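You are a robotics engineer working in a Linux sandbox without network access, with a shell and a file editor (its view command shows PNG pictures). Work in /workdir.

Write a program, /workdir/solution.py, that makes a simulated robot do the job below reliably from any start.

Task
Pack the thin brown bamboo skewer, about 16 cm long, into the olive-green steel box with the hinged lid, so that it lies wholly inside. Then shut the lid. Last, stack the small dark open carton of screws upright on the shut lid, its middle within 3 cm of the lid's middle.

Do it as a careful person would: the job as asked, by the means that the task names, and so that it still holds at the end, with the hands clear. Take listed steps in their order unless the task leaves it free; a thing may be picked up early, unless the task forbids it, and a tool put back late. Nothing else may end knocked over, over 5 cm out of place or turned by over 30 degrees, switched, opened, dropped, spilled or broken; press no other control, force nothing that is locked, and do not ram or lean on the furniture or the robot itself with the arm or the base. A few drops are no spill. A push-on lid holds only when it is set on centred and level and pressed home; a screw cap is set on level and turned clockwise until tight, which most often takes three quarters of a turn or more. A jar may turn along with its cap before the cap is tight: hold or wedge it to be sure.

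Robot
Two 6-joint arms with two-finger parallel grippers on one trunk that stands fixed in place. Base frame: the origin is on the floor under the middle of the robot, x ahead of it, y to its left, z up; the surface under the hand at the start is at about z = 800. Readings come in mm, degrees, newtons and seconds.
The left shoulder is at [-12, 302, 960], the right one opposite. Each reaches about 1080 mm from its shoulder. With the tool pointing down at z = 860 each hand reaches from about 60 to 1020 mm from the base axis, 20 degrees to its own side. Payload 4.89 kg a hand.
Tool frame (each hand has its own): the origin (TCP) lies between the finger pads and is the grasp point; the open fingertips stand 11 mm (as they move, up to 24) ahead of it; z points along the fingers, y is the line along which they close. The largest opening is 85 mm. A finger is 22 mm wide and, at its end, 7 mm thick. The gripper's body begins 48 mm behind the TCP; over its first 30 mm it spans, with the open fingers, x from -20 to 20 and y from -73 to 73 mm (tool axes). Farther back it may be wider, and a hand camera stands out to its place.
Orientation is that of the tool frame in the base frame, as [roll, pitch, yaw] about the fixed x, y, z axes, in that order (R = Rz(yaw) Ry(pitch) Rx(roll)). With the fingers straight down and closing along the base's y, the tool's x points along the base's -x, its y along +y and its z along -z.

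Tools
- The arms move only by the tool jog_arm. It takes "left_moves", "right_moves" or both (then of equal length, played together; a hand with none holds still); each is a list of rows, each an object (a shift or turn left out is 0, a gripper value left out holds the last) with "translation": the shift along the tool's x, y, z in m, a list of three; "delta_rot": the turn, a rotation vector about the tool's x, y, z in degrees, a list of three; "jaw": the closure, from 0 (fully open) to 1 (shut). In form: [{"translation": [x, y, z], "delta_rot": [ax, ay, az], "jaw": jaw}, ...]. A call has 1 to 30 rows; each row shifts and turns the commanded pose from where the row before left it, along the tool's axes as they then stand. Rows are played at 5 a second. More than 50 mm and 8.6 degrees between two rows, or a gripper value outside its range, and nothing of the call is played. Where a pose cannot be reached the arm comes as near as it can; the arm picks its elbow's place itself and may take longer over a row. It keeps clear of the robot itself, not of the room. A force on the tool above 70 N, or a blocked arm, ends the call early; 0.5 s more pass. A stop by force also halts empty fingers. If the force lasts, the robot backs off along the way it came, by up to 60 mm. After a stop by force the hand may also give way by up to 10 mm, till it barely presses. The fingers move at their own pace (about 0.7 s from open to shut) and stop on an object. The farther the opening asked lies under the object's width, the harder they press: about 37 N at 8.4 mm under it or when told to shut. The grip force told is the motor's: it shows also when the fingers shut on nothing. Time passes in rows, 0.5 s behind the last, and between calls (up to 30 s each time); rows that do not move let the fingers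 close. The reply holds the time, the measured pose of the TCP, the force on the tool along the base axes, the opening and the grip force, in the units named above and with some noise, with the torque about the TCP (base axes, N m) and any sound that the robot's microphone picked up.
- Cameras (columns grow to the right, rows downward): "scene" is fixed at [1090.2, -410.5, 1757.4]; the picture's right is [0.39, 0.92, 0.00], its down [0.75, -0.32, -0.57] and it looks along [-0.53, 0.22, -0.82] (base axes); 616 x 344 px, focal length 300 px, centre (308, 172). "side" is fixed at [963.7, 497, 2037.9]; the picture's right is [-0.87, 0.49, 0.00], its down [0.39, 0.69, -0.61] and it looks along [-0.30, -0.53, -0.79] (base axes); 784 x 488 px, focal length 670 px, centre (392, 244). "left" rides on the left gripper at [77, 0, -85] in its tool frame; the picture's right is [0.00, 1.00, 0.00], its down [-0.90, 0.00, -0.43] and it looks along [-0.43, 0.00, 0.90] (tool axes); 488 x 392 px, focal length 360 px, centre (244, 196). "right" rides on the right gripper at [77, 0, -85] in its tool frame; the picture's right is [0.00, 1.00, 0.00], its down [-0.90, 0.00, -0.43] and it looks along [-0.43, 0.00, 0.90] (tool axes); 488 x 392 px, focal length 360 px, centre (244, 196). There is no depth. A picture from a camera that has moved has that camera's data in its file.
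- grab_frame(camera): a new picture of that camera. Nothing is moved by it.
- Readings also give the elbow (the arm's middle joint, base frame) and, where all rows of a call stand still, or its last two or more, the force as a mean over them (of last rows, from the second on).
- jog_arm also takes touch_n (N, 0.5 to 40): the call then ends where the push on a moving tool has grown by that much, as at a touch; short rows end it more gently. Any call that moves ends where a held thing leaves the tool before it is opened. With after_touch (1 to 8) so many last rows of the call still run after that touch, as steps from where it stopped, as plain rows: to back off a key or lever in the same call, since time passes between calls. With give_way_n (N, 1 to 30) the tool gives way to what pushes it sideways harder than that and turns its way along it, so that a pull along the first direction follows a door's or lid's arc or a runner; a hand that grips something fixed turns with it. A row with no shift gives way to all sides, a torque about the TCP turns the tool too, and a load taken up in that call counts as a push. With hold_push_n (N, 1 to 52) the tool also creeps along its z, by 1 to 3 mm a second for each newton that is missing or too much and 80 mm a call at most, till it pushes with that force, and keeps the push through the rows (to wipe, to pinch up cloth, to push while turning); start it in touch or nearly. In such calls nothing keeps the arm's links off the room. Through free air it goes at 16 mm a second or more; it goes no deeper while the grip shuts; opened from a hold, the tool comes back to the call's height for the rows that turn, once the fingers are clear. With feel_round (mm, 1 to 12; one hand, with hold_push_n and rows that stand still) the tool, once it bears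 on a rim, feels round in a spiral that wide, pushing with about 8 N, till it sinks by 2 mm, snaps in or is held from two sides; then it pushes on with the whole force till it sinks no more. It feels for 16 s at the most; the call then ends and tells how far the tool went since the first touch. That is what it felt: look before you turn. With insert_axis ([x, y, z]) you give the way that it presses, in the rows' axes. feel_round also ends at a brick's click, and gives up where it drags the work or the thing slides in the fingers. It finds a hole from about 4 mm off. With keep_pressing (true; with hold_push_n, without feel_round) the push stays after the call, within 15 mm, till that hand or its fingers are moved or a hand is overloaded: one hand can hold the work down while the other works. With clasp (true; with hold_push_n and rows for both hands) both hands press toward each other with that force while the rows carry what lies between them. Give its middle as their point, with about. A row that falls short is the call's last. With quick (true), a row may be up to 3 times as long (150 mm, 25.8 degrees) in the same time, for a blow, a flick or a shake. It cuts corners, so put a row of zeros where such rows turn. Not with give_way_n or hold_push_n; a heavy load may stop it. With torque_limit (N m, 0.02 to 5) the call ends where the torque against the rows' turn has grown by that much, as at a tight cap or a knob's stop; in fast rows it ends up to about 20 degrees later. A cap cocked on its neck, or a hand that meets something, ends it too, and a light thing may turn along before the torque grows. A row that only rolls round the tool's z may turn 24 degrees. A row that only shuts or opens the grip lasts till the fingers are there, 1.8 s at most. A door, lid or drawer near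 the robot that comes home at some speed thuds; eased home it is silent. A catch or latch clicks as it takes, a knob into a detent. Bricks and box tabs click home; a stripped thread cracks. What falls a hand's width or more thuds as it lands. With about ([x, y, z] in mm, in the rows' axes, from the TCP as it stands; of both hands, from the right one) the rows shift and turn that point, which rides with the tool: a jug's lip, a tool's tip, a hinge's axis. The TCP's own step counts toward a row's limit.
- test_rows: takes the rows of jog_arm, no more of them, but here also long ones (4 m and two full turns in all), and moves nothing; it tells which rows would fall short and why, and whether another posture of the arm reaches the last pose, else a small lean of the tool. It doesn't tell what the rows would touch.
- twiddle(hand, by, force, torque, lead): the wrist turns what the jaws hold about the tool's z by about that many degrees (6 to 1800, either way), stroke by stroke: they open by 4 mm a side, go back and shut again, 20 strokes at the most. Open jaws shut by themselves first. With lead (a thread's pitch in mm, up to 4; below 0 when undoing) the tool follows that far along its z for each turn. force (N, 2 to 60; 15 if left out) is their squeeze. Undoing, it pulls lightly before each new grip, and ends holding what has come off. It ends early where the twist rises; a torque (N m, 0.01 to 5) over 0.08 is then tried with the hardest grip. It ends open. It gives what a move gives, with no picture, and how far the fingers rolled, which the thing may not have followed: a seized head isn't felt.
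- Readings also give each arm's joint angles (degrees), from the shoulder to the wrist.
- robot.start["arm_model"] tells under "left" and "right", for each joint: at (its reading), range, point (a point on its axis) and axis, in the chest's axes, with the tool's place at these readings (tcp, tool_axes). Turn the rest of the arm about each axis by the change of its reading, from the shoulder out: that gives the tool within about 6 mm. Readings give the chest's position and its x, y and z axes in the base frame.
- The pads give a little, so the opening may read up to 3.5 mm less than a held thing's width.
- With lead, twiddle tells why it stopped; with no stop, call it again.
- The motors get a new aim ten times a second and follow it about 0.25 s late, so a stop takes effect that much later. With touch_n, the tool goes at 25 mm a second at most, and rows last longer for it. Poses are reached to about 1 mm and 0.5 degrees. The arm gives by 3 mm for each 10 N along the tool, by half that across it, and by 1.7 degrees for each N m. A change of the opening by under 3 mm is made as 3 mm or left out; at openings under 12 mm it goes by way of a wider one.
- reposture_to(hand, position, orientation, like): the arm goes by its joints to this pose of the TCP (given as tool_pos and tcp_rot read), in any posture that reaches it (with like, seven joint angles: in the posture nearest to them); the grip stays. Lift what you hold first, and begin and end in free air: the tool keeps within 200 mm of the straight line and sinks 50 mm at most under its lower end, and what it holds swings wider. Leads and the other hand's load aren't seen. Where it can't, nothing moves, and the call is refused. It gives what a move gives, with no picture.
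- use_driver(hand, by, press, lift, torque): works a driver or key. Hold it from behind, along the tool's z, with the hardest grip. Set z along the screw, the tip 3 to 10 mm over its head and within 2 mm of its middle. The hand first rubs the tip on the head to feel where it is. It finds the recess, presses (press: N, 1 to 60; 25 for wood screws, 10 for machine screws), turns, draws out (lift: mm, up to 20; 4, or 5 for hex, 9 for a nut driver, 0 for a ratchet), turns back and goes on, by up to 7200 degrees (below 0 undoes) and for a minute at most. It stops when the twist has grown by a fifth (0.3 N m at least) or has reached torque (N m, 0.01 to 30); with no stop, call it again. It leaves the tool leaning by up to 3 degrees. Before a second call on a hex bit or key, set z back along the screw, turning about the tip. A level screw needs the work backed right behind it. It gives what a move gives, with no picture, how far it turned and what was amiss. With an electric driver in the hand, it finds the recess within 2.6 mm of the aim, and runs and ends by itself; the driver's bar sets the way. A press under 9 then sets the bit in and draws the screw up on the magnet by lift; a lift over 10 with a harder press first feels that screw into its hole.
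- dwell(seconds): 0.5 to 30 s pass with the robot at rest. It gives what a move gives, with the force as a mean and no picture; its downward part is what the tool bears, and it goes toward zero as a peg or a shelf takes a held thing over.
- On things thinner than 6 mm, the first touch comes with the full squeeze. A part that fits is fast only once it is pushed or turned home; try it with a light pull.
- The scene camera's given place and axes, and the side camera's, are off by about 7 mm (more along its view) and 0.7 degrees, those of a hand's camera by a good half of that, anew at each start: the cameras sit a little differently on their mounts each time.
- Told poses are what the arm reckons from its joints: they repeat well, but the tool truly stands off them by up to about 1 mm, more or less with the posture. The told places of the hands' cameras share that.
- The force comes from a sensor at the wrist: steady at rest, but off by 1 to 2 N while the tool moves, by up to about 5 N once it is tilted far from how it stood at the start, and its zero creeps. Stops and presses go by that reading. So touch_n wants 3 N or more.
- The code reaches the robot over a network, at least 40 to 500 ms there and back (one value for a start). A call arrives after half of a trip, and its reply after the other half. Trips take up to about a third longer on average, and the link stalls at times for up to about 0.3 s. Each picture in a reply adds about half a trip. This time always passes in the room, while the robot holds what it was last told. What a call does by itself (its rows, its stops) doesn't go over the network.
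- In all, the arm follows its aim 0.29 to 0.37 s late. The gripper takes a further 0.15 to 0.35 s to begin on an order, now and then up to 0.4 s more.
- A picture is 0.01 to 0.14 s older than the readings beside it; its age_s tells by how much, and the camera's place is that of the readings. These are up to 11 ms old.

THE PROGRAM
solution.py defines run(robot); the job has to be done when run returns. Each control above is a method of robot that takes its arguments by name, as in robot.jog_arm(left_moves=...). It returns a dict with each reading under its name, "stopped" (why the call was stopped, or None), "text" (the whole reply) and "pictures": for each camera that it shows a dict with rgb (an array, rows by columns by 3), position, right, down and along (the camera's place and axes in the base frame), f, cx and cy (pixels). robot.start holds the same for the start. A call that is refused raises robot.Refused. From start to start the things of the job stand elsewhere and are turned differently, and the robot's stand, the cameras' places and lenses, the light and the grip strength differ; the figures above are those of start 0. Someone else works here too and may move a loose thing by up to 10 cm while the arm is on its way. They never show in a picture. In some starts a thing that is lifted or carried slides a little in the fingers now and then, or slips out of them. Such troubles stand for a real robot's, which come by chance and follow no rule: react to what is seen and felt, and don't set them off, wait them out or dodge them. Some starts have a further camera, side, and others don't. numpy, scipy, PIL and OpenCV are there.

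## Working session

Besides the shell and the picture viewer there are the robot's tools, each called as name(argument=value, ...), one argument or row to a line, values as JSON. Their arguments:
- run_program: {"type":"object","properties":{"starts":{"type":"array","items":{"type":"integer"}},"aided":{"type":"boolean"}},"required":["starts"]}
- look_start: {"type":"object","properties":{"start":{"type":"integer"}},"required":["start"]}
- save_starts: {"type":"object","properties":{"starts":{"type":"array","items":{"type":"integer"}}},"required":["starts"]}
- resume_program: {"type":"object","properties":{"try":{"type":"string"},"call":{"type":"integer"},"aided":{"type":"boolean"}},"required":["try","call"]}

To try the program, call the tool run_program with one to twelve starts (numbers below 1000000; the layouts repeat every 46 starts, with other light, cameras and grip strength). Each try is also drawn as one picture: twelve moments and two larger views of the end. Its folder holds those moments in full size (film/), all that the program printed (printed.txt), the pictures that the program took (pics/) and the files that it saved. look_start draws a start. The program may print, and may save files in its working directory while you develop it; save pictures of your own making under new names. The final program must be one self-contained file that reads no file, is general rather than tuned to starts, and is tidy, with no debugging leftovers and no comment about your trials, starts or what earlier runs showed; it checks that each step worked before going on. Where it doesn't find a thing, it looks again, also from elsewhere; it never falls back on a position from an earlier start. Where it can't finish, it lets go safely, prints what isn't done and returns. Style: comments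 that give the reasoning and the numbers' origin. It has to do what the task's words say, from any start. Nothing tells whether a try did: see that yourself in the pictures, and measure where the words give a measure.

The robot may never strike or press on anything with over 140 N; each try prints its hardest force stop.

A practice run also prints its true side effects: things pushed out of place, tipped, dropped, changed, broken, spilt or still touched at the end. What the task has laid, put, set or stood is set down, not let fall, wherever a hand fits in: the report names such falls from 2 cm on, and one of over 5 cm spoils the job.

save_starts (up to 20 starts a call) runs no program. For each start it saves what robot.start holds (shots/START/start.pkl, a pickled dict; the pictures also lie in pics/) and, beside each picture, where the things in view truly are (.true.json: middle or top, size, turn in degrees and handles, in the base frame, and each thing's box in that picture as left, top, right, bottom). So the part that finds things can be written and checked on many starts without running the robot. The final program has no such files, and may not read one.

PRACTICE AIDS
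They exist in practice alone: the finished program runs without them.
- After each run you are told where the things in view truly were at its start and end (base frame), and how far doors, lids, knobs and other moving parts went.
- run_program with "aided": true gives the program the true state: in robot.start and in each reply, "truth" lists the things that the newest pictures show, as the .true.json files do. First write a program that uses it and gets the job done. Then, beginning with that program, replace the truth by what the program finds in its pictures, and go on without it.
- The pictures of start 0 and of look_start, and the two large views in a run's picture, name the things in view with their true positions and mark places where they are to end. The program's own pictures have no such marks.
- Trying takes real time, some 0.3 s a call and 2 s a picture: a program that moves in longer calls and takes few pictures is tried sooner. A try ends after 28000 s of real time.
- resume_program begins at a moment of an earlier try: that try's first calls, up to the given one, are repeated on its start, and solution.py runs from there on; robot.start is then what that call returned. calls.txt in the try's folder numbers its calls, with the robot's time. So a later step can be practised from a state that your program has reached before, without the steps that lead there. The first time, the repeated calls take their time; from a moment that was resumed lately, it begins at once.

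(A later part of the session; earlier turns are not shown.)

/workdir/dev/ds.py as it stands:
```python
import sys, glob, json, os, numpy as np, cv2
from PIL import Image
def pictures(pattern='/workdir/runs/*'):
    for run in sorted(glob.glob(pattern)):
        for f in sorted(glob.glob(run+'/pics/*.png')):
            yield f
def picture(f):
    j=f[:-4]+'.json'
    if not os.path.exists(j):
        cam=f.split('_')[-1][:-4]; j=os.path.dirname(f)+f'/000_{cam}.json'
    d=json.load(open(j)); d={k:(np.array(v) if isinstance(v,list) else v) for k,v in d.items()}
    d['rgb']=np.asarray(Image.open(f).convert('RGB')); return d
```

```bash
cd /workdir && sed -n 520,980p solution.py
```

```text
            sticks.append(stick)
    return sorted(sticks, key=Stick.misfit)


# ----------------------------------------------------------------------------- arm model
# Moving parts are rows of balls (x, y, z, radius); an obstacle is a function that gives the
# distance of points from it.
def beads(a, b, radius):
    count = int(1.5 * np.linalg.norm(np.subtract(b, a)) / radius) + 2
    return np.column_stack([np.linspace(a, b, count), np.full(count, radius)])


def carried(balls, pose):
    return np.column_stack([pose.at(balls[:, :3]), balls[:, 3]])


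def hand_balls(opening):
    """Palm, camera, cable block and finger linkages in the tool frame."""
    tip, half = tip_length(opening), opening / 2
    parts = [beads((0, 0, -88), (0, 0, -160), 38), beads((83, 0, -99), (45, 0, -130), 26),
             beads((-60, 0, -150), (-30, 0, -150), 25)]
    for x, sign in lattice((-7, 7), (-1, 1)):
        line = np.array([(x, half + 3, tip - 4), (x, half + 8, tip - 30), (x, half + 26, tip - 51),
                         (x, 55 + half / 6, -63 - half / 2)]) * [1, sign, 1]
        parts += [beads(a, b, 4.5) for a, b in zip(line, line[1:])]
    return np.vstack(parts)


def block(pose, middle, half):
    def distance(points):
        beyond = np.abs(pose.local(points) - middle) - half
        return np.linalg.norm(np.maximum(beyond, 0), axis=1) + np.minimum(beyond.max(1), 0)
    return distance


def cloud(balls):
    return lambda points: (cdist(points, balls[:, :3]) - balls[:, 3]).min(1)


def below(z):
    return lambda points: points[:, 2] - z


def lid_obstacles(box, angle):
    lid = lid_frame(box, angle)
    return [block(lid, LID_MIDDLE, LID_HALF),
            block(lid, BAR - 14 * Z, [BAR_HALF_LENGTH, BAR_RADIUS, 14 + BAR_RADIUS])]   # bar and its legs


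class Chain:
    """Kinematics of one arm, from the joint axes that the robot tells."""

    def __init__(self, start, side):
        model = start["arm_model"][side]
        chest = Pose(np.array(start["chest position"], float), np.array(start["chest axes"]).T)
        self.real = [i for i, (low, high) in enumerate(model["range"]) if high > low]
        self.home = np.array(model["at"])[self.real]
        self.points = chest.at(np.array(model["point"])[self.real])
        self.axes = [unit(chest.R @ model["axis"][i]) for i in self.real]
        axes = Rotation.from_matrix(chest.R @ np.array(model["tool_axes"]).T).as_matrix()
        self.tool, self.base = Pose(chest.at(model["tcp"]), axes), self.points[0]
        self.limits = np.array(model["range"])[self.real] + [6, -6]
        self.limits[1, 0] = -40      # leaning back farther, the elbow would come near the trunk
        self.limits[2, 0] = 16       # so bent, the elbow keeps more reach in hand than the model errs
        self.limits[4] = 30, 150     # the wrist stays well away from its singular postures

    def forward(self, joints):
        """The tool's pose, and a point and the axis of each joint."""
        link, points, axes = Pose(np.zeros(3), np.eye(3)), [], []
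        for point, axis, change in zip(self.points, self.axes, joints - self.home):
            points.append(link.at(point))
            axes.append(link.R @ axis)
            turn = rot(axis, change)
            link = Pose(link.at(point - turn @ point), link.R @ turn)
        return Pose(link.at(self.tool.p), link.R @ self.tool.R), np.array(points), np.array(axes)

    def solve(self, goal, near=None):
        """Joints for the goal, found on from near or else in the starting posture; None if out of reach."""
        joints = self.home.copy() if near is None else near.copy()
        if near is None:
            bearing = [np.degrees(np.arctan2(*(pose.p - self.base)[1::-1])) for pose in (self.tool, goal)]
            joints[0] += (bearing[1] - bearing[0]) * self.axes[0][2]
            tool, _, axes = self.forward(joints)
            joints[5] += tool.R @ turn_between(tool.R, goal.R) @ axes[5]
        for _ in range(25):
            tool, points, axes = self.forward(joints)
            # A radian counts as 200 mm, the length of the hand.
            error = np.r_[goal.p - tool.p, 200 * tool.R @ np.radians(turn_between(tool.R, goal.R))]
            if np.abs(error).max() < 0.3:
                if near is None:
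                    joints[5] = (joints[5] + 180) % 360 - 180
                return joints if np.all((joints > self.limits[:, 0]) & (joints < self.limits[:, 1])) else None
            jacobian = np.column_stack([np.cross(axes, tool.p - points), 200 * axes])
            step = np.degrees(jacobian @ np.linalg.solve(jacobian.T @ jacobian + 50 * np.eye(6), error))
            joints += step * min(1, 30 / np.abs(step).max())
            joints[2] = max(joints[2], 2)
        return None

    def balls(self, joints, hand):
        """Balls of the column and upper arm, of the forearm, and of the wrist with the given hand."""
        tool, points, axes = self.forward(joints)
        elbow = points[2] + axes[1] * ((points[1] - points[2]) @ axes[1])
        flange = points[5] - 100 * tool.R[:, 2]
        upper = [beads(self.base - 150 * Z, self.base, 65), beads(self.base, points[1], 62),
                 beads(points[1], elbow, 52), beads(elbow, points[2], 58)]
        wrist = [beads(points[3], points[4], 44), beads(points[4], flange, 44), beads(flange, points[5], 42)]
        return np.vstack(upper), beads(points[2], points[3], 42), np.vstack(wrist + [carried(hand, tool)])

    def room(self, joints, hand, obstacles):
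        """Distances of the arm, but for its shoulder, from each of the obstacles and from itself."""
        upper, forearm, end = self.balls(joints, hand)
        links = np.vstack([upper[np.linalg.norm(upper[:, :3] - self.base, axis=1) > 250], forearm])
        # The straighter the arm, the farther its elbow sinks if the model errs by 4 mm in reach.
        nearness = np.clip(1 - np.linalg.norm(links[:, :3] - forearm[0, :3], axis=1) / 450, 0, 1)
        links[:, 3] += nearness * 4 / np.tan(np.radians(max(joints[2], 10) / 2))
        moving = np.vstack([links, end])
        return np.array([*((obstacle(moving[:, :3]) - moving[:, 3]).min() for obstacle in obstacles),
                         (cloud(upper)(end[:, :3]) - end[:, 3]).min() - SELF_MARGIN,
                         (cloud(forearm)(end[-len(hand):, :3]) - hand[:, 3]).min()])

    def can_follow(self, poses, hand, obstacles, margin, joints=None):
        """Whether the arm reaches the poses one after the other, with margin of room all the way."""
        for pose, least in zip(poses, np.broadcast_to(margin, (len(poses), len(obstacles) + 2))):
            joints = self.solve(pose, joints)
            if joints is None or np.any(self.room(joints, hand, obstacles) < least):
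                return False
        return True

    def route(self, joints, start, goal, hand, obstacles):
        """A way through free air: straight, else over the top, drawn in to keep in reach. None if there is none."""
        end = self.solve(goal)
        if end is None:
            return None
        # The way keeps TRAVEL_MARGIN from each obstacle. Where an end has less, it has to gain room as it
        # leaves that end sideways, since the arm cuts corners.
        ends = [(pose.p, self.room(q, hand, obstacles) - 4) for pose, q in ((start, joints), (goal, end))]
        gain = np.r_[np.full(len(obstacles), 0.15), 0, 0]
        # The hand turns the way round that it would if the joints ran straight, so the wrist never
        # winds past its stop. Its lean changes evenly, so what is level at both ends stays level.
        turns = [start.headed(0).toward(goal.headed(0), t).headed(self.forward(joints + t * (end - joints))[0].yaw).R
                 for t in np.linspace(0, 1, 13)[1:-1]]
        for height, inward in ((0, 0), (190, 0), (270, 0), (270, 90), (340, 0), (340, 170), (0, 170)):
            up, down = (self.lifted(pose, max(TABLE_Z + height - pose.p[2], 0), inward) for pose in (start, goal))
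            across = [Pose(p, R) for p, R in zip(np.linspace(up.p, down.p, 13)[1:-1], turns)]
            path = spaced([start, up, *across, down, goal], TRAVEL_STEP)
            margins = [room + np.outer([flat_distance(pose.p, p) for pose in path], gain) for p, room in ends]
            if self.can_follow(path, hand, obstacles, np.minimum(np.minimum(*margins), TRAVEL_MARGIN), joints):
                return path
        return None

    def lifted(self, pose, up, inward=0.0):
        return pose.shifted(up * Z + inward * unit((self.base - pose.p) * [1, 1, 0]))


def spaced(poses, step):
    """Evenly spaced poses along the given ones, without the first: at most step mm and 7 degrees apart."""
    lengths = [max(np.linalg.norm(b.p - a.p) / step, np.linalg.norm(turn_between(a.R, b.R)) / 7, 1e-6)
               for a, b in zip(poses, poses[1:])]
    marks = np.r_[0, np.cumsum(lengths)]
    places = np.interp(np.linspace(0, marks[-1], int(marks[-1]) + 2)[1:], marks, np.arange(len(poses)))
    legs = np.minimum(places.astype(int), len(poses) - 2)
    return [poses[leg].toward(poses[leg + 1], place - leg) for leg, place in zip(legs, places)]


# ----------------------------------------------------------------------------- moving
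class Setback(Exception):
    """A step went wrong in a way that looking again and trying anew may mend."""


class Hand:
    """One arm with its gripper and camera. Moves start from the measured pose, so errors don't add up."""

    def __init__(self, robot, side):
        self.robot, self.side = robot, side
        self.chain = Chain(robot.start, side)
        self.note(robot.start)
        self.load = None            # balls of what it holds, in the tool frame
        self.shifts, self.weights = [np.zeros(3)], [0.01]      # estimates of the camera's mounting error
        self.start_view = self.view_of(robot.start)

    def note(self, reply):
        read = {key: np.array(reply[f"{self.side}_{key}"], float)
                for key in ("tool_pos", "tcp_rot", "joint angles", "force", "grip_width")}
        self.pose = Pose(read["tool_pos"], Rotation.from_euler("xyz", read["tcp_rot"], degrees=True).as_matrix())
        self.joints, self.force = read["joint angles"][self.chain.real], read["force"]
        self.opening = float(read["grip_width"])

    def balls(self, opening=None):
        own = hand_balls(self.opening if opening is None else opening)
        return own if self.load is None else np.vstack([own, self.load])

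    def view_of(self, reply):
        picture = reply["pictures"][self.side]
        if self.opening > FULL_OPENING - 2:
            shift, support = camera_shift(picture, self.pose, self.opening)
            self.shifts.append(shift)
            self.weights.append(support ** 10)      # pads seen against something dark hardly count
        shift = np.average(self.shifts, axis=0, weights=self.weights)
        return View(picture, self.pose.R @ shift, finger_solids(self.pose, self.opening))

    def look(self):
        return self.view_of(self.robot.grab_frame(camera=self.side))

    def play(self, rows, **guard):
        """Play rows; returns why they were stopped, or None."""
        for first in range(0, len(rows), 30):
            try:
                reply = self.robot.jog_arm(**{f"{self.side}_moves": rows[first:first + 30]}, **guard)
            except self.robot.Refused as refusal:
                raise Setback(f"a move was refused ({refusal})") from refusal
            self.note(reply)
            if reply["stopped"] and "left the tool" in reply["stopped"]:
                raise Setback("what the hand held has slipped out")
            if reply["stopped"]:
                return reply["stopped"]
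        return None

    def rows(self, poses):
        return [{"translation": (a.local(b.p) / 1000).tolist(), "delta_rot": turn_between(a.R, b.R).tolist()}
                for a, b in zip([self.pose, *poses], poses)]

    def can_reach(self, poses):
        """The controller's own word on up to 30 poses; nothing moves."""
        return "would fall short" not in self.robot.test_rows(**{f"{self.side}_moves": self.rows(poses)})["text"]

    def follow(self, poses, opening=None, **guard):
        jaw = {} if opening is None else {"jaw": 1 - opening / FULL_OPENING}
        return self.play([{**row, **jaw} for row in self.rows(poses)], **guard)

    def go(self, poses, opening=None):
        """Follow the poses through free air and make sure that the last one is reached."""
        stopped = self.follow(poses, opening)
        if stopped or np.linalg.norm(self.pose.p - poses[-1].p) > 12:
            raise Setback(f"the {self.side} arm fell short of its goal ({stopped or 'out of reach'})")

    def line(self, *goals, step=20, opening=None):
        self.go(spaced([self.pose, *goals], step), opening)

    def probe(self, goal, touch=4, step=4.0):
        """Go straight toward goal; True if the hand touched something on the way."""
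        return bool(self.follow(spaced([self.pose, goal], step), touch_n=touch))

    def bear_down(self, depth, push):
        """Lower the hand by up to depth, till it presses on something with push. True if it does."""
        free, goal = self.force[2], self.pose.shifted(-depth * Z)
        for _ in range(4):
            if not self.probe(goal, 3, step=2.5):       # slowly: the stop comes late, and steel doesn't give
                return False
            # At a touch the hand eases off again, and the sensor's noise may feign one.
            for _ in range(5):
                if self.force[2] - free > push:
                    return True
                self.follow([self.pose.shifted(-0.7 * Z)])
        return False

    def grip(self, opening):
        self.play([{"jaw": 1 - opening / FULL_OPENING}])

    def closed_on(self, width):
        """Whether the fingers have just met a thing of that width."""
        return abs(self.opening - width) < 0.3 * width ** 0.5 + 1.5     # pads give, and card more so

    def holds(self, width):
        """Whether it is still there, if only by a narrower part after sliding."""
        return self.opening > 0.45 * width


# ----------------------------------------------------------------------------- grips
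class Cargo(NamedTuple):
    """A thing to carry. Its frame stands on its underside, with x along its length."""
    name: str
    width: float        # between the pads
    opening: float      # of the fingers as they come and go
    put_rises: tuple    # heights over its place, best first, from which the hand looks before it sinks
    peep: float         # a ray this far back from the tool's z is clear of fingers and load
    balls: np.ndarray   # its bulk, for planning
    grips: list         # (cost, tool pose in the thing's frame)


def grip_at(point, pitch, pads):
    """Tool pose that has its own point pads at point, closing across x, the camera's side raised by pitch."""
    axes = pointing_down(X) @ rot(Y, pitch)
    return Pose(np.asarray(point, float) - axes @ pads, axes)


# The very tips take the skewer: an upright hand with their whole width, a pitched one with their lower
# corner. Loose film may lie under its middle 110 mm and would be pinched along, so they keep to an end.
SKEWER = Cargo("skewer", 2 * SKEWER_RADIUS, 18.0, (235, 150), 12.0,
               beads((-SKEWER_LENGTH / 2, 0, 6), (SKEWER_LENGTH / 2, 0, 6), 6),
               [(pitch - 2 * end, grip_at((end * (62 if pitch else 66), 0, SKEWER_RADIUS), pitch,
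                                          (-9 if pitch else 0, 0, tip_length(4) - SKEWER_RADIUS)))
                for pitch, end in lattice((0, 9, 18, 27), (-1, 1))])
# 30 mm up, the pads cover the carton's widest part, and their slim ends fit beside the lid's handle.
CARTON = Cargo("carton", 2 * CARTON_HALF[1], FULL_OPENING, (100, 65), 3.0,
               beads((-25, 0, 30), (25, 0, 30), 38),
               [(abs(pitch) + 0.5 * abs(along) + 3 * (height - 30), grip_at((along, 0, height), pitch, (0, 0, 0)))
                for pitch, along, height in lattice((0, -12, 12, 24), (0, 20), (30, 35))])

# The carton's middle goes this far toward the hinge from the box's, so that a finger, opened by
# 4 mm, fits between it and the handle. 30 mm are allowed, less 5 for the error of seeing.
STACK_OFFSET, STACK_TOLERANCE = 17.0, 25.0
HANDLE_OPENING = 20.0      # leaves 6 mm to the bar on each side, and as much to the lid


def handle_grip(box, angle, side, open_lean, shut_lean, pitch):
    """Tool pose on the handle's bar with the lid at angle, the tips 10 mm past the bar's middle.

    The bar rolls between the pads, so the hand only has to lean back enough to clear the open lid.
    """
    lean = shut_lean + (open_lean - shut_lean) * angle / LID_OPEN
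    axes = box.R @ rot(X, -lean) @ pointing_down(side * X) @ rot(Y, pitch)
    return Pose(lid_frame(box, angle).at(BAR) - 14 * axes[:, 2], axes)


def lookout(above, goal, peep):
    """The pose above a goal on the box, slid along it till an end of the box shows on the camera's ray at peep."""
    eye, ray = goal.local(above.at(CAMERA_AT)), goal.R.T @ above.R @ rot(Y, -peep) @ Z
    seen = eye[0] - eye[2] * ray[0] / ray[2]
    return above.shifted((np.copysign(BOX_HALF[0], seen) - seen) * goal.R[:, 0])


# ----------------------------------------------------------------------------- the job
class Job:
    def __init__(self, robot):
        self.robot = robot
        self.hands = [Hand(robot, side) for side in ("right", "left")]
        self.active = None          # the hand that moved last
        self.parked = []
        self.start_views = [hand.start_view for hand in self.hands] + [
            View(picture) for camera, picture in robot.start["pictures"].items() if camera in ("scene", "side")]
        self.box, self.lid_angle = None, LID_OPEN
        self.last_seen = {}         # name of a cargo: pose where it was last seen or let go
        self.cargo, self.taken_at = None, None      # what is being carried, and the tool's pose at its grasp
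        self.tried = []             # (hand, pose) of each grasp begun so far
        self.blocked = []           # places where a finger has met something on its way down
        self.setbacks = 0           # in the present step

    # ------------------------------------------------------------------------- getting about
    @staticmethod
    def rest_pose(hand):
        """High up beside the robot, where the arm hides nothing and leaves the other one room."""
        outward = np.sign(hand.chain.base[1])
        rest = Pose(hand.chain.base + [340, 200 * outward, 270], pointing_down((-1, -0.6 * outward)))
        return rest if hand.load is None else Pose(rest.p, hand.pose.headed(rest.yaw).R)

    def robot_obstacles(self, hand):
        other = next(h for h in self.hands if h is not hand)
        joints = other.chain.solve(self.rest_pose(other))
        resting = other.chain.balls(other.joints if joints is None else joints, other.balls())
        trunk = block(Pose(np.zeros(3), np.eye(3)), 0, [45 + SELF_MARGIN, 45 + SELF_MARGIN, 2000])
        return [trunk, cloud(np.vstack(resting) + [0, 0, 0, ARM_MARGIN])]

    def box_obstacles(self):
        if self.box is None:        # it may be anywhere
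            return [below(TABLE_Z + OPEN_HEIGHT)]
        return [block(self.box, Z * BOX_HALF[2], BOX_HALF), *lid_obstacles(self.box, self.lid_angle)]

    def obstacles(self, hand):
        return self.robot_obstacles(hand) + self.box_obstacles()

    def route(self, hand, goal, opening, start=None, load=None):
        """A way through free air to goal, from the hand's pose or from start; None if there is none."""
        joints = hand.joints if start is None else hand.chain.solve(start)
        balls = hand.balls(opening) if load is None else np.vstack([hand_balls(opening), load])
        if joints is None or not hand.chain.can_follow([goal], balls, self.obstacles(hand), 5):
            return None
        obstacles = self.obstacles(hand) + [below(CLUTTER_Z)]
        # If it can, the way also clears the box wherever someone may have slid it meanwhile.
        height = OPEN_HEIGHT if self.lid_angle else LID_TOP + BAR[2]
        slid = [block(self.box, 0, [BOX_HALF[0] + 100, BOX_HALF[1] + 160, height])] if self.box else []
        for others in (obstacles + slid, obstacles):
            path = hand.chain.route(joints, hand.pose if start is None else start, goal, balls, others)
            if path:
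                return path
        return None

    def park(self, hand):
        if hand not in self.parked:
            path = self.route(hand, self.rest_pose(hand), hand.opening)
            if path is None:
                raise Setback(f"the {hand.side} arm has no free way to its rest")
            hand.go(path)
            self.parked.append(hand)

    def travel(self, hand, path, opening=None):
        """Take the other arm out of the way, then go."""
        self.park(next(h for h in self.hands if h is not hand))
        self.active, self.parked = hand, [h for h in self.parked if h is not hand]
        hand.go(path, opening)

    def change_cost(self, hand):
        return 0 if self.active in (hand, None) else 1

    def retry_cost(self, hand, pose):
        """How often a grasp like this has been begun before; then another one is the better bet."""
        alike = sum(h is hand and np.linalg.norm(p.p - pose.p) < 30 and np.linalg.norm(p.R - pose.R) < 0.5
                    for h, p in self.tried)
        # What was in one finger's way would stop either hand there, however it is turned.
        return alike + 2 * sum(flat_distance(place, pose.p) < 40 for place in self.blocked)

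    # ------------------------------------------------------------------------- finding
    def look_at(self, point, distance):
        """A hand's view down on point from about that far. After each setback it is from another side."""
        options, depths, box = [], np.linspace(0, 1, 30), self.box_obstacles()
        # The carton would fill the picture and must not be tipped, so then the other hand looks.
        for hand in [h for h in self.hands if h.load is None or self.cargo is not CARTON]:
            wanted = hand.pose.yaw + 100 * self.setbacks
            for tilt, heading, extra in lattice((10, 25, 40, 52), range(0, 360, 30), (0, 80, 160)):
                axes = pointing_down(rot(Z, heading) @ X) @ rot(Y, CAMERA_TILT - tilt)
                pose = Pose(point - axes @ (CAMERA_AT + (distance + extra) * rot(Y, -CAMERA_TILT) @ Z), axes)
                # How far the box juts into the cone of sight, which is as wide as the skewer is long.
                ray = np.linspace(pose.at(CAMERA_AT), point, len(depths))
                hidden = max(0, *((80 * depths - obstacle(ray)).max() for obstacle in box))
                cost = (4 * tilt + 0.6 * extra + 0.3 * abs((heading - wanted + 180) % 360 - 180) + 3 * hidden
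                        + 70 * self.change_cost(hand) + 0.1 * flat_distance(pose.p, hand.chain.base))
                if max(pose.p[0], pose.at(-200 * Z)[0]) < LOOKOUT_X:
                    options.append((cost, hand, pose))
        for _, hand, pose in sorted(options, key=lambda option: option[0]):
            opening = FULL_OPENING if hand.load is None else None
            obstacles = self.obstacles(hand) + [below(CLUTTER_Z)]
            path = hand.chain.can_follow([pose], hand.balls(opening), obstacles, 20) and self.route(hand, pose, opening)
            if path:
                self.travel(hand, path, opening)
                return hand.look()
        return None

    def overviews(self):
        """Sets of wide views: those of the start, then new ones from high over the bench, part by part."""
        yield self.start_views
        for x, y in ((620, -80), (520, -380), (520, 300), (850, -150), (850, 150)):
            view = self.look_at(np.array([x, y, TABLE_Z]), 520)
            if view:
                yield [view]

    def search(self, name, last, guess, sight):
        """Look closely where the thing last was, then wherever the wide views suggest it."""
        found = last and sight(last)
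        for views in () if found else self.overviews():
            found = next(filter(None, map(sight, guess(views))), None)
            if found:
                break
        if not found:
            raise Setback(f"the {name} was not found")
        return found

    def find_box(self):
        last = self.box
        self.box, self.lid_angle, _ = self.search("box", last, lambda views: guess_box(views, self.lid_angle)[:1],
                                                  lambda rough: self.sight_box(rough, last))

    def sight_box(self, rough, last):
        """The box as a near view shows it, taken anew if it isn't about in the picture's middle."""
        for _ in range(2):
            view = self.look_at(rough.p + 60 * Z, 370)
            if not view:
                return None
            guesses = [rough] + guess_box([view], LID_OPEN) + guess_box([view], 0.0)
            fits = [fit for pose in guesses for fit in fit_box_and_lid(view, pose)]
            # Shut, the box looks alike both ways round, but nobody turns it that far.
            fits = [fit for fit in fits if fit.lid_angle or not last or fit.pose.R[:, 0] @ last.R[:, 0] > 0]
            fit = max(fits, key=lambda option: option.support)
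```

```bash
cd /workdir && sed -n 980,1413p solution.py
```

```text
            fit = max(fits, key=lambda option: option.support)
            if fit.support > 0.55 and flat_distance(fit.pose.p, rough.p) < 60:
                return fit
            rough = fit.pose
        return None

    def refit_box(self, view, trust=1.0):
        """Correct the box's pose, by the share trust, from a near view; False if it isn't where it was."""
        fit = fit_box(view, self.box, self.lid_angle, 10)
        if fit.support < 0.5 or flat_distance(fit.pose.p, self.box.p) > 10:
            return False
        self.box = self.box.toward(fit.pose, trust)
        return True

    def find_skewer(self):
        """The skewer's pose, from a near view that shows both its ends."""
        def guess(views):
            sticks = [stick for view in views for stick in find_sticks(view, TABLE_Z + 2, (700, 0), 600)]
            sticks.sort(key=Stick.misfit)
            return [stick.pose for stick in sticks if stick.length > 110 or not all(stick.closed)][:3]

        def sight(rough):
            for _ in range(2):
                view = self.look_at(rough.p, 330)
                if not view:
                    return None
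                # The wooden floor may show through the gap at the hinge, as a thin brown line.
                view.mask(self.box.at(corners(HINGE, [BOX_HALF[0], 5, 5])))
                sticks = find_sticks(view, TABLE_Z + 3, rough.p, 240)
                if not sticks:
                    return None
                rough = sticks[0].pose
                if sticks[0].misfit() < 16:
                    return rough
            return None

        self.last_seen["skewer"] = self.search("skewer", self.last_seen.get("skewer"), guess, sight)
        return self.last_seen["skewer"]

    def find_carton(self):
        """The carton's pose, on the bench or on the lid, from a near view of its rim."""
        def sight(rough):
            for _ in range(2):
                view = self.look_at(rough.p + 40 * Z, 290)
                if not view:
                    return None
                on_lid = [pose for pose in guess_carton([view], TABLE_Z + LID_TOP) if self.over_box(pose.p)]
                fits = [fit_carton(view, pose, 20) for pose in [rough] + guess_carton([view]) + on_lid]
                carton, rim = max(fits, key=lambda fit: fit[1])
                if rim < RIM_CONTRAST:
                    return None
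                if flat_distance(carton.p, rough.p) < 70:
                    if self.over_box(carton.p):
                        self.refit_box(view)        # seen in one picture, the two share the camera's error
                    return carton
                rough = carton
            return None

        self.last_seen["carton"] = self.search("carton", self.last_seen.get("carton"), guess_carton, sight)
        return self.last_seen["carton"]

    def over_box(self, points, margin=0.0):
        return np.all(np.abs(self.box.local(points)[..., :2]) < BOX_HALF[:2] - margin)

    def bare_spots(self):
        """Places between the arms where the bench is bare for a thing and the fingers round it."""
        view = self.look_at(np.array([620.0, 30.0, TABLE_Z]), 520)
        patch = lattice(np.arange(-95, 96, 5), np.arange(-60, 61, 5), [0])
        spots = [Pose.upright(x, y, TABLE_Z, yaw)
                 for x, y, yaw in lattice(range(480, 781, 40), range(-200, 281, 40), (0, 60, 120))]
        spots = [spot for spot in spots if view and view.bare(spot.at(patch))]
        return sorted(spots, key=lambda spot: flat_distance(spot.p, 600 * X)
                      + 3 * max(260 - flat_distance(spot.p, self.box.p), 0))

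    # ------------------------------------------------------------------------- planning
    def plan_put(self, hand, cargo, held, goals, fixtures, start=None):
        """The way to a pose over one of the goals, for a thing that has the pose held in the tool frame.

        Returns the tool's pose at that goal, and the way; None if there is none.
        """
        obstacles = self.robot_obstacles(hand) + fixtures
        for rise, goal in itertools.product(cargo.put_rises, goals):
            put = goal @ held.inverse
            above = put.shifted(rise * Z)
            if hand.chain.can_follow([put, put.toward(above, 0.2), above], hand_balls(cargo.width), obstacles, 3):
                if self.over_box(goal.p):
                    above = lookout(above, goal, cargo.peep)
                path = self.route(hand, above, cargo.width, start, carried(cargo.balls, held))
                if path:
                    return put, path
        return None

    def plan_take(self, cargo, pose, goals, fixtures):
        """The plainest grip with which one hand can take the thing at pose and set it at one of the goals."""
        options = []
        for hand, way, (cost, grip) in itertools.product(self.hands, both_ways(pose), cargo.grips):
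            take = way @ grip
            # Costs count in degrees of pitch. The nearer arm and the nearer end leave most reach in hand.
            cost += 8 * self.change_cost(hand) + 12 * self.retry_cost(hand, take)
            cost += 0.01 * flat_distance(pose.p, hand.chain.base) + 0.06 * take.p[0]
            options.append((cost, hand, take, grip.inverse))
        options.sort(key=lambda option: option[0])
        obstacles = {hand: self.obstacles(hand) for hand in self.hands}
        for margin in (12, 5):
            for _, hand, take, held in options:
                # At full stretch the hand can only rise while it draws in.
                above = next((above for above in (hand.chain.lifted(take, RISE, inward) for inward in (0, 50))
                              if hand.chain.can_follow([take], hand_balls(cargo.opening), obstacles[hand], margin)
                              and hand.chain.can_follow([take.toward(above, t) for t in (0.3, 0.65, 1)],
                                                        hand_balls(FULL_OPENING), obstacles[hand], margin)), None)
                path = (above and self.plan_put(hand, cargo, held, goals, fixtures, above)
                        and self.route(hand, above, FULL_OPENING))
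                if path:
                    return hand, take, held, path
        return None

    # ------------------------------------------------------------------------- carrying
    def carry(self, cargo, pose, find, goals, fixtures):
        """Take the thing at pose to one of goals(), by way of a bare spot if no one grip does it."""
        plan = self.plan_take(cargo, pose, goals(), fixtures())
        if plan is None:
            for spot in self.bare_spots()[:12]:
                plan = (self.plan_take(cargo, spot, goals(), fixtures())
                        and self.plan_take(cargo, pose, both_ways(spot), self.box_obstacles()))
                if plan:
                    hand, held = self.take(cargo, *plan)
                    self.put(hand, cargo, held, lambda: both_ways(spot), self.box_obstacles)
                    plan = self.plan_take(cargo, find(), goals(), fixtures())
                    break
        if plan is None:
            raise Setback(f"no arm can bring the {cargo.name} to the box")
        hand, held = self.take(cargo, *plan)
        self.put(hand, cargo, held, goals, fixtures)

    def take(self, cargo, hand, take, held, path):
        """Take the thing and lift it. Returns the hand and the thing's pose in the tool frame."""
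        self.tried.append((hand, take))
        self.travel(hand, path, FULL_OPENING)
        above = path[-1]
        (self.close_on_skewer if cargo is SKEWER else self.close_on_carton)(hand, take, held, above)
        hand.grip(0)
        if not hand.closed_on(cargo.width):
            hand.grip(cargo.opening)        # before rising, lest something else comes along
            raise Setback(f"the fingers missed the {cargo.name}")
        self.cargo, self.taken_at, hand.load = cargo, hand.pose, carried(cargo.balls, held)
        hand.line(hand.pose.shifted(12 * Z), step=5)
        hand.line(Pose(above.p, hand.pose.R), step=15)
        self.check_hold(hand)
        return hand, held

    def check_hold(self, hand):
        if not hand.holds(self.cargo.width):
            raise Setback(f"the {self.cargo.name} has slipped out")

    def close_on_skewer(self, hand, take, held, above):
        """Bring the open fingertips down on the bench on both sides of the skewer."""
        def sink(goal, step):
            if hand.probe(goal, touch=6, step=step):
                self.blocked.append(goal.p)
                raise Setback("a finger met something beside the skewer")

        sink(take.toward(above, 0.3), 5)
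        expected = take @ held
        sticks = [stick for stick in find_sticks(hand.look(), TABLE_Z + 3, expected.p, 110)
                  if np.abs(expected.local(stick.ends)[:, 1]).max() < 15]
        if not sticks:
            raise Setback("the skewer is no longer where it was seen")
        # From so near, its line and the end by the fingers show to a millimetre or two.
        ends = expected.local(sticks[0].ends)
        near = np.argmin(np.linalg.norm(sticks[0].ends - take.p, axis=1))
        (x, y, _), slope = ends[near], np.divide(*(ends[1] - ends[0])[1::-1])
        slide = x - np.copysign(SKEWER_LENGTH / 2 - 1, held.inverse.p[0]) if sticks[0].closed[near] else 0
        correction = Pose.upright(slide, y + slope * (slide - x), 0, np.degrees(np.arctan(slope)))
        slant, take = 0.3 * (above.p - take.p), expected @ correction @ held.inverse
        hand.line(take.shifted(slant), step=10)
        hand.grip(SKEWER.opening)
        sink(take.shifted(12 * Z), 4)
        # Pads that don't bear on the bench ride over so thin a thing.
        if not hand.bear_down(22, 2.0):
            raise Setback("the fingers didn't reach the bench")

    def close_on_carton(self, hand, take, held, above):
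        """Bring the open fingers down on both sides of the carton."""
        hand.line(take.toward(above, 0.7))
        expected = take @ held
        carton, rim = fit_carton(hand.look(), expected, 12)
        if rim < RIM_CONTRAST:
            raise Setback("the carton is no longer where it was seen")
        slant, take = 0.35 * (above.p - take.p), carton @ held.inverse
        hand.line(take.shifted(slant), step=10)
        if (hand.probe(take.shifted(35 * Z)) or hand.probe(take)) and hand.pose.p[2] > take.p[2] + 6:
            raise Setback("a finger met something beside the carton")

    def put(self, hand, cargo, held, goals, fixtures):
        """Set the held thing down at one of goals(), which follow the box if that is moved."""
        sure = not self.over_box(goals()[0].p)
        for _ in range(3):
            plan = self.plan_put(hand, cargo, held, goals(), fixtures())
            if plan is None:
                raise Setback(f"the {hand.side} arm can't set the {cargo.name} down")
            put, path = plan
            self.travel(hand, path)
            self.check_hold(hand)
            if sure or self.refit_box(self.look_past(hand, held)):
                break
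            # A full view tells whether the box was moved or only showed badly.
            before = self.box
            self.find_box()
            sure = flat_distance(before.p, self.box.p) < 10
        else:
            raise Setback("the box could not be made out under the hand")
        put = min((goal @ held.inverse for goal in goals()), key=lambda pose: np.linalg.norm(pose.R - put.R))
        above = Pose(np.r_[put.p[:2], hand.pose.p[2]], put.R)
        hand.line(above, put.shifted(45 * Z), step=16)
        # The carton weighs 6 N, which the lid has to take over; the skewer weighs next to nothing.
        touched = hand.bear_down(55, 1.0 if cargo is SKEWER else 5.0)
        # A thing that has slid in the fingers touches early, but not as early as on the handle (31 mm) or
        # the rim. The carton's taper tells of a longer slide: 3 mm for each mm that the fingers have closed.
        if not touched or hand.pose.p[2] > put.p[2] + 24 + 3 * max(cargo.width - hand.opening, 0):
            raise Setback(f"the {cargo.name} didn't come down where it should")
        self.release(hand, hand.pose @ held)
        hand.line(Pose(hand.pose.p + 45 * Z, put.R), above, step=12)

    def look_past(self, hand, held):
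        view = hand.look()
        if self.cargo is CARTON:
            view.mask((hand.pose @ held).at(corners(Z * CARTON_HALF[2], CARTON_HALF + 1)))
        return view

    def release(self, hand, pose):
        if self.cargo is SKEWER:
            hand.follow([hand.pose.shifted(1.5 * Z)])       # so that the tips don't drag on the floor
        hand.grip(max(self.cargo.width + 8, 14))
        self.last_seen[self.cargo.name] = Pose.upright(*pose.p[:2], self.level(pose.p), pose.yaw)
        self.cargo, hand.load = None, None

    def level(self, point):
        return TABLE_Z + (LID_TOP if self.box and not self.lid_angle and self.over_box(point) else 0)

    def nudge(self, carton, goals):
        """Slide the carton along its length, out from beside the box, till the fingers fit round it."""
        view = self.look_at(carton.p, 420)
        for distance, way in itertools.product(range(40, 181, 20), both_ways(carton)):
            # The carton itself hides the first 25 mm of the bench ahead.
            ahead = way.at(lattice(CARTON_HALF[0] + np.arange(25, distance + 10, 5), np.arange(-25, 26, 5), [0]))
            moved = way.shifted(distance * way.R[:, 0])
            if not (view and view.bare(ahead) and self.plan_take(CARTON, moved, goals, [])):
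                continue
            for hand, side in itertools.product(sorted(self.hands, key=self.change_cost), (1, -1)):
                # The back of a shut finger pushes; it stands 15 mm off the hand's axis there.
                begin = way @ Pose(np.array([-CARTON_HALF[0] - 30, 0, 38]), pointing_down(side * Y))
                end = begin.shifted((distance + 15) * way.R[:, 0])
                stroke = [begin.shifted(RISE * Z), begin, begin.toward(end, 0.5), end, end.shifted(RISE * Z)]
                path = (hand.chain.can_follow(stroke, hand_balls(0), self.obstacles(hand), 5)
                        and self.route(hand, stroke[0], 0))
                if path:
                    self.travel(hand, path, 0)
                    hand.line(begin.shifted(60 * Z))
                    if hand.probe(begin) or hand.probe(end, touch=20):
                        raise Setback("something is in the way of sliding the carton")
                    hand.line(end.shifted(-10 * way.R[:, 0]), stroke[-1], step=10)
                    self.last_seen[CARTON.name] = moved
                    return True
        return False

    # ------------------------------------------------------------------------- the lid
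    def plan_swing(self, angles):
        """The hand, its grip on the handle and its way there, so that it can follow the lid through the angles."""
        def cost(hand, side, open_lean, shut_lean, pitch):
            grasp = handle_grip(self.box, angles[0], side, open_lean, shut_lean, pitch)
            return (1.5 * (30 - open_lean) + abs(shut_lean) / 3 + 0.7 * abs(pitch)
                    + 8 * self.change_cost(hand) + 20 * self.retry_cost(hand, grasp))

        options = sorted(itertools.product(self.hands, (1, -1), (30, 22, 15), (0, 20, -20), (0, 15, -15, 30)),
                         key=lambda option: cost(*option))
        for hand, *grip in options:
            arc = [handle_grip(self.box, angle, *grip) for angle in angles]
            before, after = (pose.shifted(-70 * pose.R[:, 2]) for pose in (arc[0], arc[-1]))
            stroke = [before, *arc[::3], after]
            path = (hand.chain.can_follow(stroke, hand_balls(HANDLE_OPENING), self.robot_obstacles(hand), 5)
                    and self.route(hand, before, HANDLE_OPENING))
            if path:
                return hand, grip, path
        raise Setback("no arm can follow the lid's handle")

    def swing_lid(self, goal):
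        """Lead the lid by its handle to the angle goal, since it would slam if it were let fall."""
        angles = np.linspace(self.lid_angle, goal, 29)
        hand, grip, path = self.plan_swing(angles)
        self.tried.append((hand, handle_grip(self.box, angles[0], *grip)))
        self.travel(hand, path, HANDLE_OPENING)
        # From here the lid shows edge on, so this view is no better than the one before.
        if not self.refit_box(hand.look(), trust=0.3):
            raise Setback("the box is no longer where it was seen")
        arc = [handle_grip(self.box, angle, *grip) for angle in angles]
        if not hand.can_reach(arc):
            raise Setback(f"the {hand.side} arm would fall short half way round")
        hand.line(arc[0].shifted(-35 * arc[0].R[:, 2]), step=12)
        if hand.probe(arc[0]) and np.linalg.norm(hand.pose.p - arc[0].p) > 6:
            raise Setback("a finger met the lid or its handle")
        hand.grip(0)
        if not hand.closed_on(2 * BAR_RADIUS):
            hand.grip(HANDLE_OPENING)
            raise Setback("the fingers missed the handle")
        if not hand.follow(arc[1:-1], touch_n=15):
            # The last degrees go by touch. The bar may have crept between the pads, so the aim lies beyond.
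            hand.probe(handle_grip(self.box, goal + 2 if goal else -6, *grip), 10, step=0.7)
        gaps = [np.linalg.norm(hand.pose.p - pose.p) for pose in arc]
        stuck = gaps[-1] > max(7, gaps[-2])
        if stuck:
            hand.follow(arc[np.argmin(gaps)::-1], touch_n=15)       # back to where it rests by itself
        hand.grip(HANDLE_OPENING)
        if stuck:
            raise Setback("something stops the lid")
        self.lid_angle = goal
        self.back_off(hand)

    # ------------------------------------------------------------------------- the three steps
    def pack(self):
        """Lay the skewer along the middle of the box's floor, and see that it lies there."""
        def goals():
            return both_ways(self.box.shifted(BOX_FLOOR * Z))

        def fixtures():
            # The closed hand just fits between the long walls, along the box and in its middle.
            half = [BOX_WALL / 2, *BOX_HALF[1:]]
            ends = [block(self.box, [sign * (BOX_HALF[0] - half[0]), 0, half[2]], half) for sign in (-1, 1)]
            return ends + lid_obstacles(self.box, self.lid_angle)

        def packed(skewer):
            # Looked at from above, an end that lay on the rim would seem to be beyond the floor's edge.
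            return self.over_box(skewer.at(np.outer((-1, 1), X) * (SKEWER_LENGTH / 2 - 8)))

        self.find_box()
        if not self.lid_angle:
            self.swing_lid(LID_OPEN)
        skewer = self.find_skewer()
        if not packed(skewer):
            self.carry(SKEWER, skewer, self.find_skewer, goals, fixtures)
            if not packed(self.find_skewer()):
                raise Setback("the skewer isn't inside the box")

    def shut(self):
        """Shut the lid, and see that it is shut."""
        self.find_box()
        if self.lid_angle:
            self.swing_lid(0.0)
            self.find_box()
        if self.lid_angle:
            raise Setback("the lid is still open")

    def stack(self):
        """Stand the carton on the lid beside the handle, and see that it is near enough to the middle."""
        def goals():
            return both_ways(self.box @ Pose.upright(0, STACK_OFFSET, LID_TOP, 0))

        def stacked(carton):
            return carton.p[2] > TABLE_Z + LID_TOP / 2 and flat_distance(carton.p, self.box.p) < STACK_TOLERANCE

        if self.setbacks:
            self.shut()
        carton = self.find_carton()
        if not stacked(carton):
            if not self.plan_take(CARTON, carton, goals(), []) and self.nudge(carton, goals()):
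                carton = self.find_carton()
            self.carry(CARTON, carton, self.find_carton, goals, list)
            if not stacked(self.find_carton()):
                raise Setback("the carton isn't on the lid's middle")

    # ------------------------------------------------------------------------- after a setback
    @staticmethod
    def back_off(hand):
        """Draw the hand back along its fingers, the way it came, till it is over all low things."""
        distance = max(70.0, CLUTTER_Z + 50 - hand.pose.p[2])
        hand.follow(spaced([hand.pose, hand.pose.shifted(-distance * hand.pose.R[:, 2])], 12))

    def recover(self):
        """Get the working hand empty and clear; what it still holds goes back to where it was taken."""
        hand = next((h for h in self.hands if h.load is not None), self.active)
        if self.cargo:
            hand.grip(0)        # after a slip the fingers need time to shut
        if self.cargo and not hand.holds(self.cargo.width):
            point = hand.pose.p
            self.last_seen[self.cargo.name] = Pose.upright(*point[:2], self.level(point), hand.pose.yaw)
            self.cargo, hand.load = None, None
        if hand and hand.pose.p[2] < TABLE_Z + 230:
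            self.back_off(hand)
        if self.cargo:
            over = self.taken_at.shifted(30 * Z)
            path = self.route(hand, hand.chain.lifted(over, 100, 40), self.cargo.width)
            if path:
                self.travel(hand, path)
                hand.line(over)
            if not hand.bear_down(hand.pose.p[2] - TABLE_Z, 1.0):
                raise Setback(f"the {self.cargo.name} can't be set down")
            self.release(hand, hand.pose)
            self.back_off(hand)

    def attempt(self, step):
        """Do the step, with new tries after setbacks. Returns the last setback, or None when it is done."""
        trouble, self.setbacks = None, 0
        while self.setbacks < TRIES:
            try:
                if trouble:
                    self.recover()
                step()
                return None
            except Setback as setback:
                print(f"Setback: {setback}.")
                trouble, self.setbacks = setback, self.setbacks + 1
        return trouble

    def leave(self):
        if self.setbacks == TRIES:
            self.recover()
        for hand in self.hands:
            self.park(hand)


def run(robot):
    """Do the three steps in their order, then take both arms out of the way."""
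    job = Job(robot)
    steps = {"pack the skewer": job.pack, "shut the lid": job.shut, "stack the carton": job.stack}
    for number, step in enumerate(steps.values()):
        trouble = job.attempt(step)
        if trouble:
            print(f"Not done, because {trouble}: {', '.join(list(steps)[number:])}.")
            break
    else:
        print("Done: the skewer is packed, the lid shut and the carton stacked on it.")
    try:
        job.leave()
    except Setback as setback:
        print(f"The arms are not at rest: {setback}.")
```

```bash
cd /workdir && ls runs | tail -15; ls runs/045_start42058 runs/045_start42058/pics; cat runs/045_start42058/printed.txt; cat runs/045_start42058/calls.txt | cut -c1-150; cat dev/sheet.py
```

```text
044_start41823
044_start41870
044_start41917
045_start41964
045_start42011
045_start42058
045_start42105
045_start42152
045_start42199
045_start42246
045_start42293
045_start42340
045_start42387
045_start42434
045_start42481
runs/045_start42058:
calls.txt
film
film.png
pics
printed.txt
solution.py

runs/045_start42058/pics:
000_left.json
000_left.png
000_right.json
000_right.png
000_scene.json
000_scene.png
000_side.json
000_side.png
004_left.json
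004_left.png
007_left.json
007_left.png
011_left.json
011_left.png
024_left.json
024_left.png
035_left.json
035_left.png
038_left.json
038_left.png
040_left.json
040_left.png
054_left.json
054_left.png
057_left.json
057_left.png
061_left.json
061_left.png
071_left.json
071_left.png
084_left.json
084_left.png
086_left.json
086_left.png
089_left.json
089_left.png
092_right.json
092_right.png
095_right.json
095_right.png
097_right.json
097_right.png
100_right.json
100_right.png
102_right.json
102_right.png
106_left.json
106_left.png
108_left.json
108_left.png
110_left.json
110_left.png
112_left.json
112_left.png
115_left.json
115_left.png
118_right.json
118_right.png
121_right.json
121_right.png
123_right.json
123_right.png
125_right.json
125_right.png
129_left.json
129_left.png
131_left.json
131_left.png
133_left.json
133_left.png
136_left.json
136_left.png
139_left.json
139_left.png
Setback: the carton was not found.
Done: the skewer is packed, the lid shut and the carton stacked on it.
1 4.0 s jog_arm
2 6.1 s jog_arm
3 6.5 s grab_frame
4 11.8 s jog_arm
5 12.1 s grab_frame
6 15.1 s jog_arm
7 20.2 s jog_arm
8 20.5 s grab_frame
9 21.8 s jog_arm
10 23.7 s jog_arm
11 26.2 s jog_arm
12 28.6 s jog_arm
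13 29.6 s jog_arm
14 31.1 s jog_arm
15 32.7 s jog_arm
16 35.4 s jog_arm
17 40.3 s jog_arm
18 40.6 s grab_frame
19 44.7 s jog_arm
20 49.7 s jog_arm
21 50.8 s jog_arm
22 51.9 s jog_arm
23 53.0 s jog_arm
24 54.5 s jog_arm
25 59.4 s jog_arm
26 61.8 s jog_arm
27 62.1 s grab_frame
28 64.7 s jog_arm
29 65.0 s grab_frame
30 68.2 s jog_arm
31 68.5 s grab_frame
32 69.0 s test_rows
33 70.5 s jog_arm
34 73.2 s jog_arm
35 74.7 s jog_arm
36 83.4 s jog_arm
37 88.6 s jog_arm
38 90.1 s jog_arm
39 92.2 s jog_arm
40 94.5 s jog_arm
41 94.8 s grab_frame
42 101.3 s jog_arm
43 101.6 s grab_frame
44 105.7 s jog_arm
45 107.2 s jog_arm
46 107.5 s grab_frame
47 110.0 s jog_arm
48 111.7 s jog_arm
49 114.4 s jog_arm
50 116.5 s jog_arm
51 118.0 s jog_arm
52 121.5 s jog_arm
53 125.4 s jog_arm
54 125.7 s grab_frame
55 128.0 s jog_arm
56 132.9 s jog_arm
57 134.0 s jog_arm
58 135.2 s jog_arm
59 136.2 s jog_arm
60 137.3 s jog_arm
61 139.7 s jog_arm
62 142.3 s jog_arm
63 143.9 s jog_arm
64 144.2 s grab_frame
65 149.3 s jog_arm
66 149.6 s grab_frame
67 155.6 s jog_arm
68 155.9 s grab_frame
69 159.6 s jog_arm
70 163.5 s jog_arm
71 163.8 s grab_frame
72 168.7 s jog_arm
73 169.0 s grab_frame
74 171.6 s jog_arm
75 171.9 s grab_frame
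76 176.1 s jog_arm
77 176.4 s grab_frame
78 180.7 s jog_arm
79 181.1 s grab_frame
80 184.7 s jog_arm
81 187.6 s jog_arm
82 188.0 s grab_frame
83 190.4 s jog_arm
84 190.8 s grab_frame
85 192.8 s jog_arm
86 193.1 s grab_frame
87 197.0 s jog_arm
88 197.3 s grab_frame
89 201.2 s jog_arm
90 201.5 s grab_frame
91 206.0 s jog_arm
92 211.3 s jog_arm
93 211.6 s grab_frame
94 215.3 s jog_arm
95 215.6 s grab_frame
96 218.0 s jog_arm
97 218.4 s grab_frame
98 220.9 s jog_arm
99 221.2 s grab_frame
100 228.7 s jog_arm
101 232.6 s jog_arm
102 232.9 s grab_frame
103 234.9 s jog_arm
104 235.3 s grab_frame
105 237.7 s jog_arm
106 238.0 s grab_frame
107 242.1 s jog_arm
108 242.4 s grab_frame
109 250.5 s jog_arm
110 253.2 s jog_arm
111 253.6 s grab_frame
112 260.8 s jog_arm
113 261.9 s jog_arm
import sys,glob
from PIL import Image, ImageDraw
run=glob.glob('/workdir/runs/'+sys.argv[1])[0]; lo,hi=int(sys.argv[2]),int(sys.argv[3])
fs=[f for f in sorted(glob.glob(run+'/pics/*.png')) if lo<=int(f.split('/')[-1][:3])<=hi]
w,h,cols=325,261,6
S=Image.new('RGB',(w*cols,h*((len(fs)+cols-1)//cols)))
for i,f in enumerate(fs):
    im=Image.open(f).convert('RGB').resize((w,h)); ImageDraw.Draw(im).text((4,4),f.split('/')[-1],fill=(255,0,0)); S.paste(im,((i%cols)*w,(i//cols)*h))
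S.save('/workdir/out/m.png')
```

```bash
cd /workdir && python3 dev/sheet.py 045_start42058 0 999; cat dev/c1.py
```

```text
from ds import *
import pickle, cur as S
from multiprocessing import Pool
CAM=np.array([[0,1,0],[-0.9026,0,-0.4305],[-0.4305,0,0.9026]]).T
def view_of(f,opening=85):
    p=picture(f); R=np.column_stack([p[k] for k in ('right','down','along')])@CAM.T
    tool=S.Pose(p['position']-R@S.CAMERA_AT,R)
    return S.View(p,blockers=S.finger_solids(tool,opening))
def work(f):
    v=view_of(f); out=[]
    if v.camera.p[2]<1000 or v.camera.R[2,2]>-0.5: return out
    seeds=[]
    for z in (800.,891.):
        g=S.guess_carton([v],z)
        if z>800: g=g[:1]
        seeds+=[(1,p) for p in g]
    grid=S.bench_grid(30,800.)
    core=S.agreed([v],lambda v:v.dark*v.grey,grid[:,None]+S.lattice((-30,0,30),(-30,0,30),(45,))).mean(1)
    pts=grid[(core>0.7)&(grid[:,0]>390)&(np.linalg.norm(grid-v.camera.p,axis=1)<520)]
    rng=np.random.default_rng(0)
    for p in pts[rng.permutation(len(pts))[:6]]:
        seeds+=[(0,S.Pose.upright(*p,y)) for y in (0,60,90,120)]
    for kind,p in seeds:
        c,s=S.fit_carton(v,p,20)
        if s>=0.3 and not any(np.linalg.norm(c.p-o[2])<4 and abs(np.sin(np.radians(c.yaw-o[3])))<.05 for o in out): out.append((f,kind,c.p,c.yaw,s))
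    return out
if __name__=='__main__':
    fs=[f for pat in ('038*','039*','041*','042*') for f in pictures('/workdir/runs/'+pat) if f.endswith(('left.png','right.png'))]
    print(len(fs))
    with Pool(2) as p: R=sum(p.map(work,fs,10),[])
    pickle.dump(R,open('/tmp/c1.pkl','wb')); print(len(R))
```

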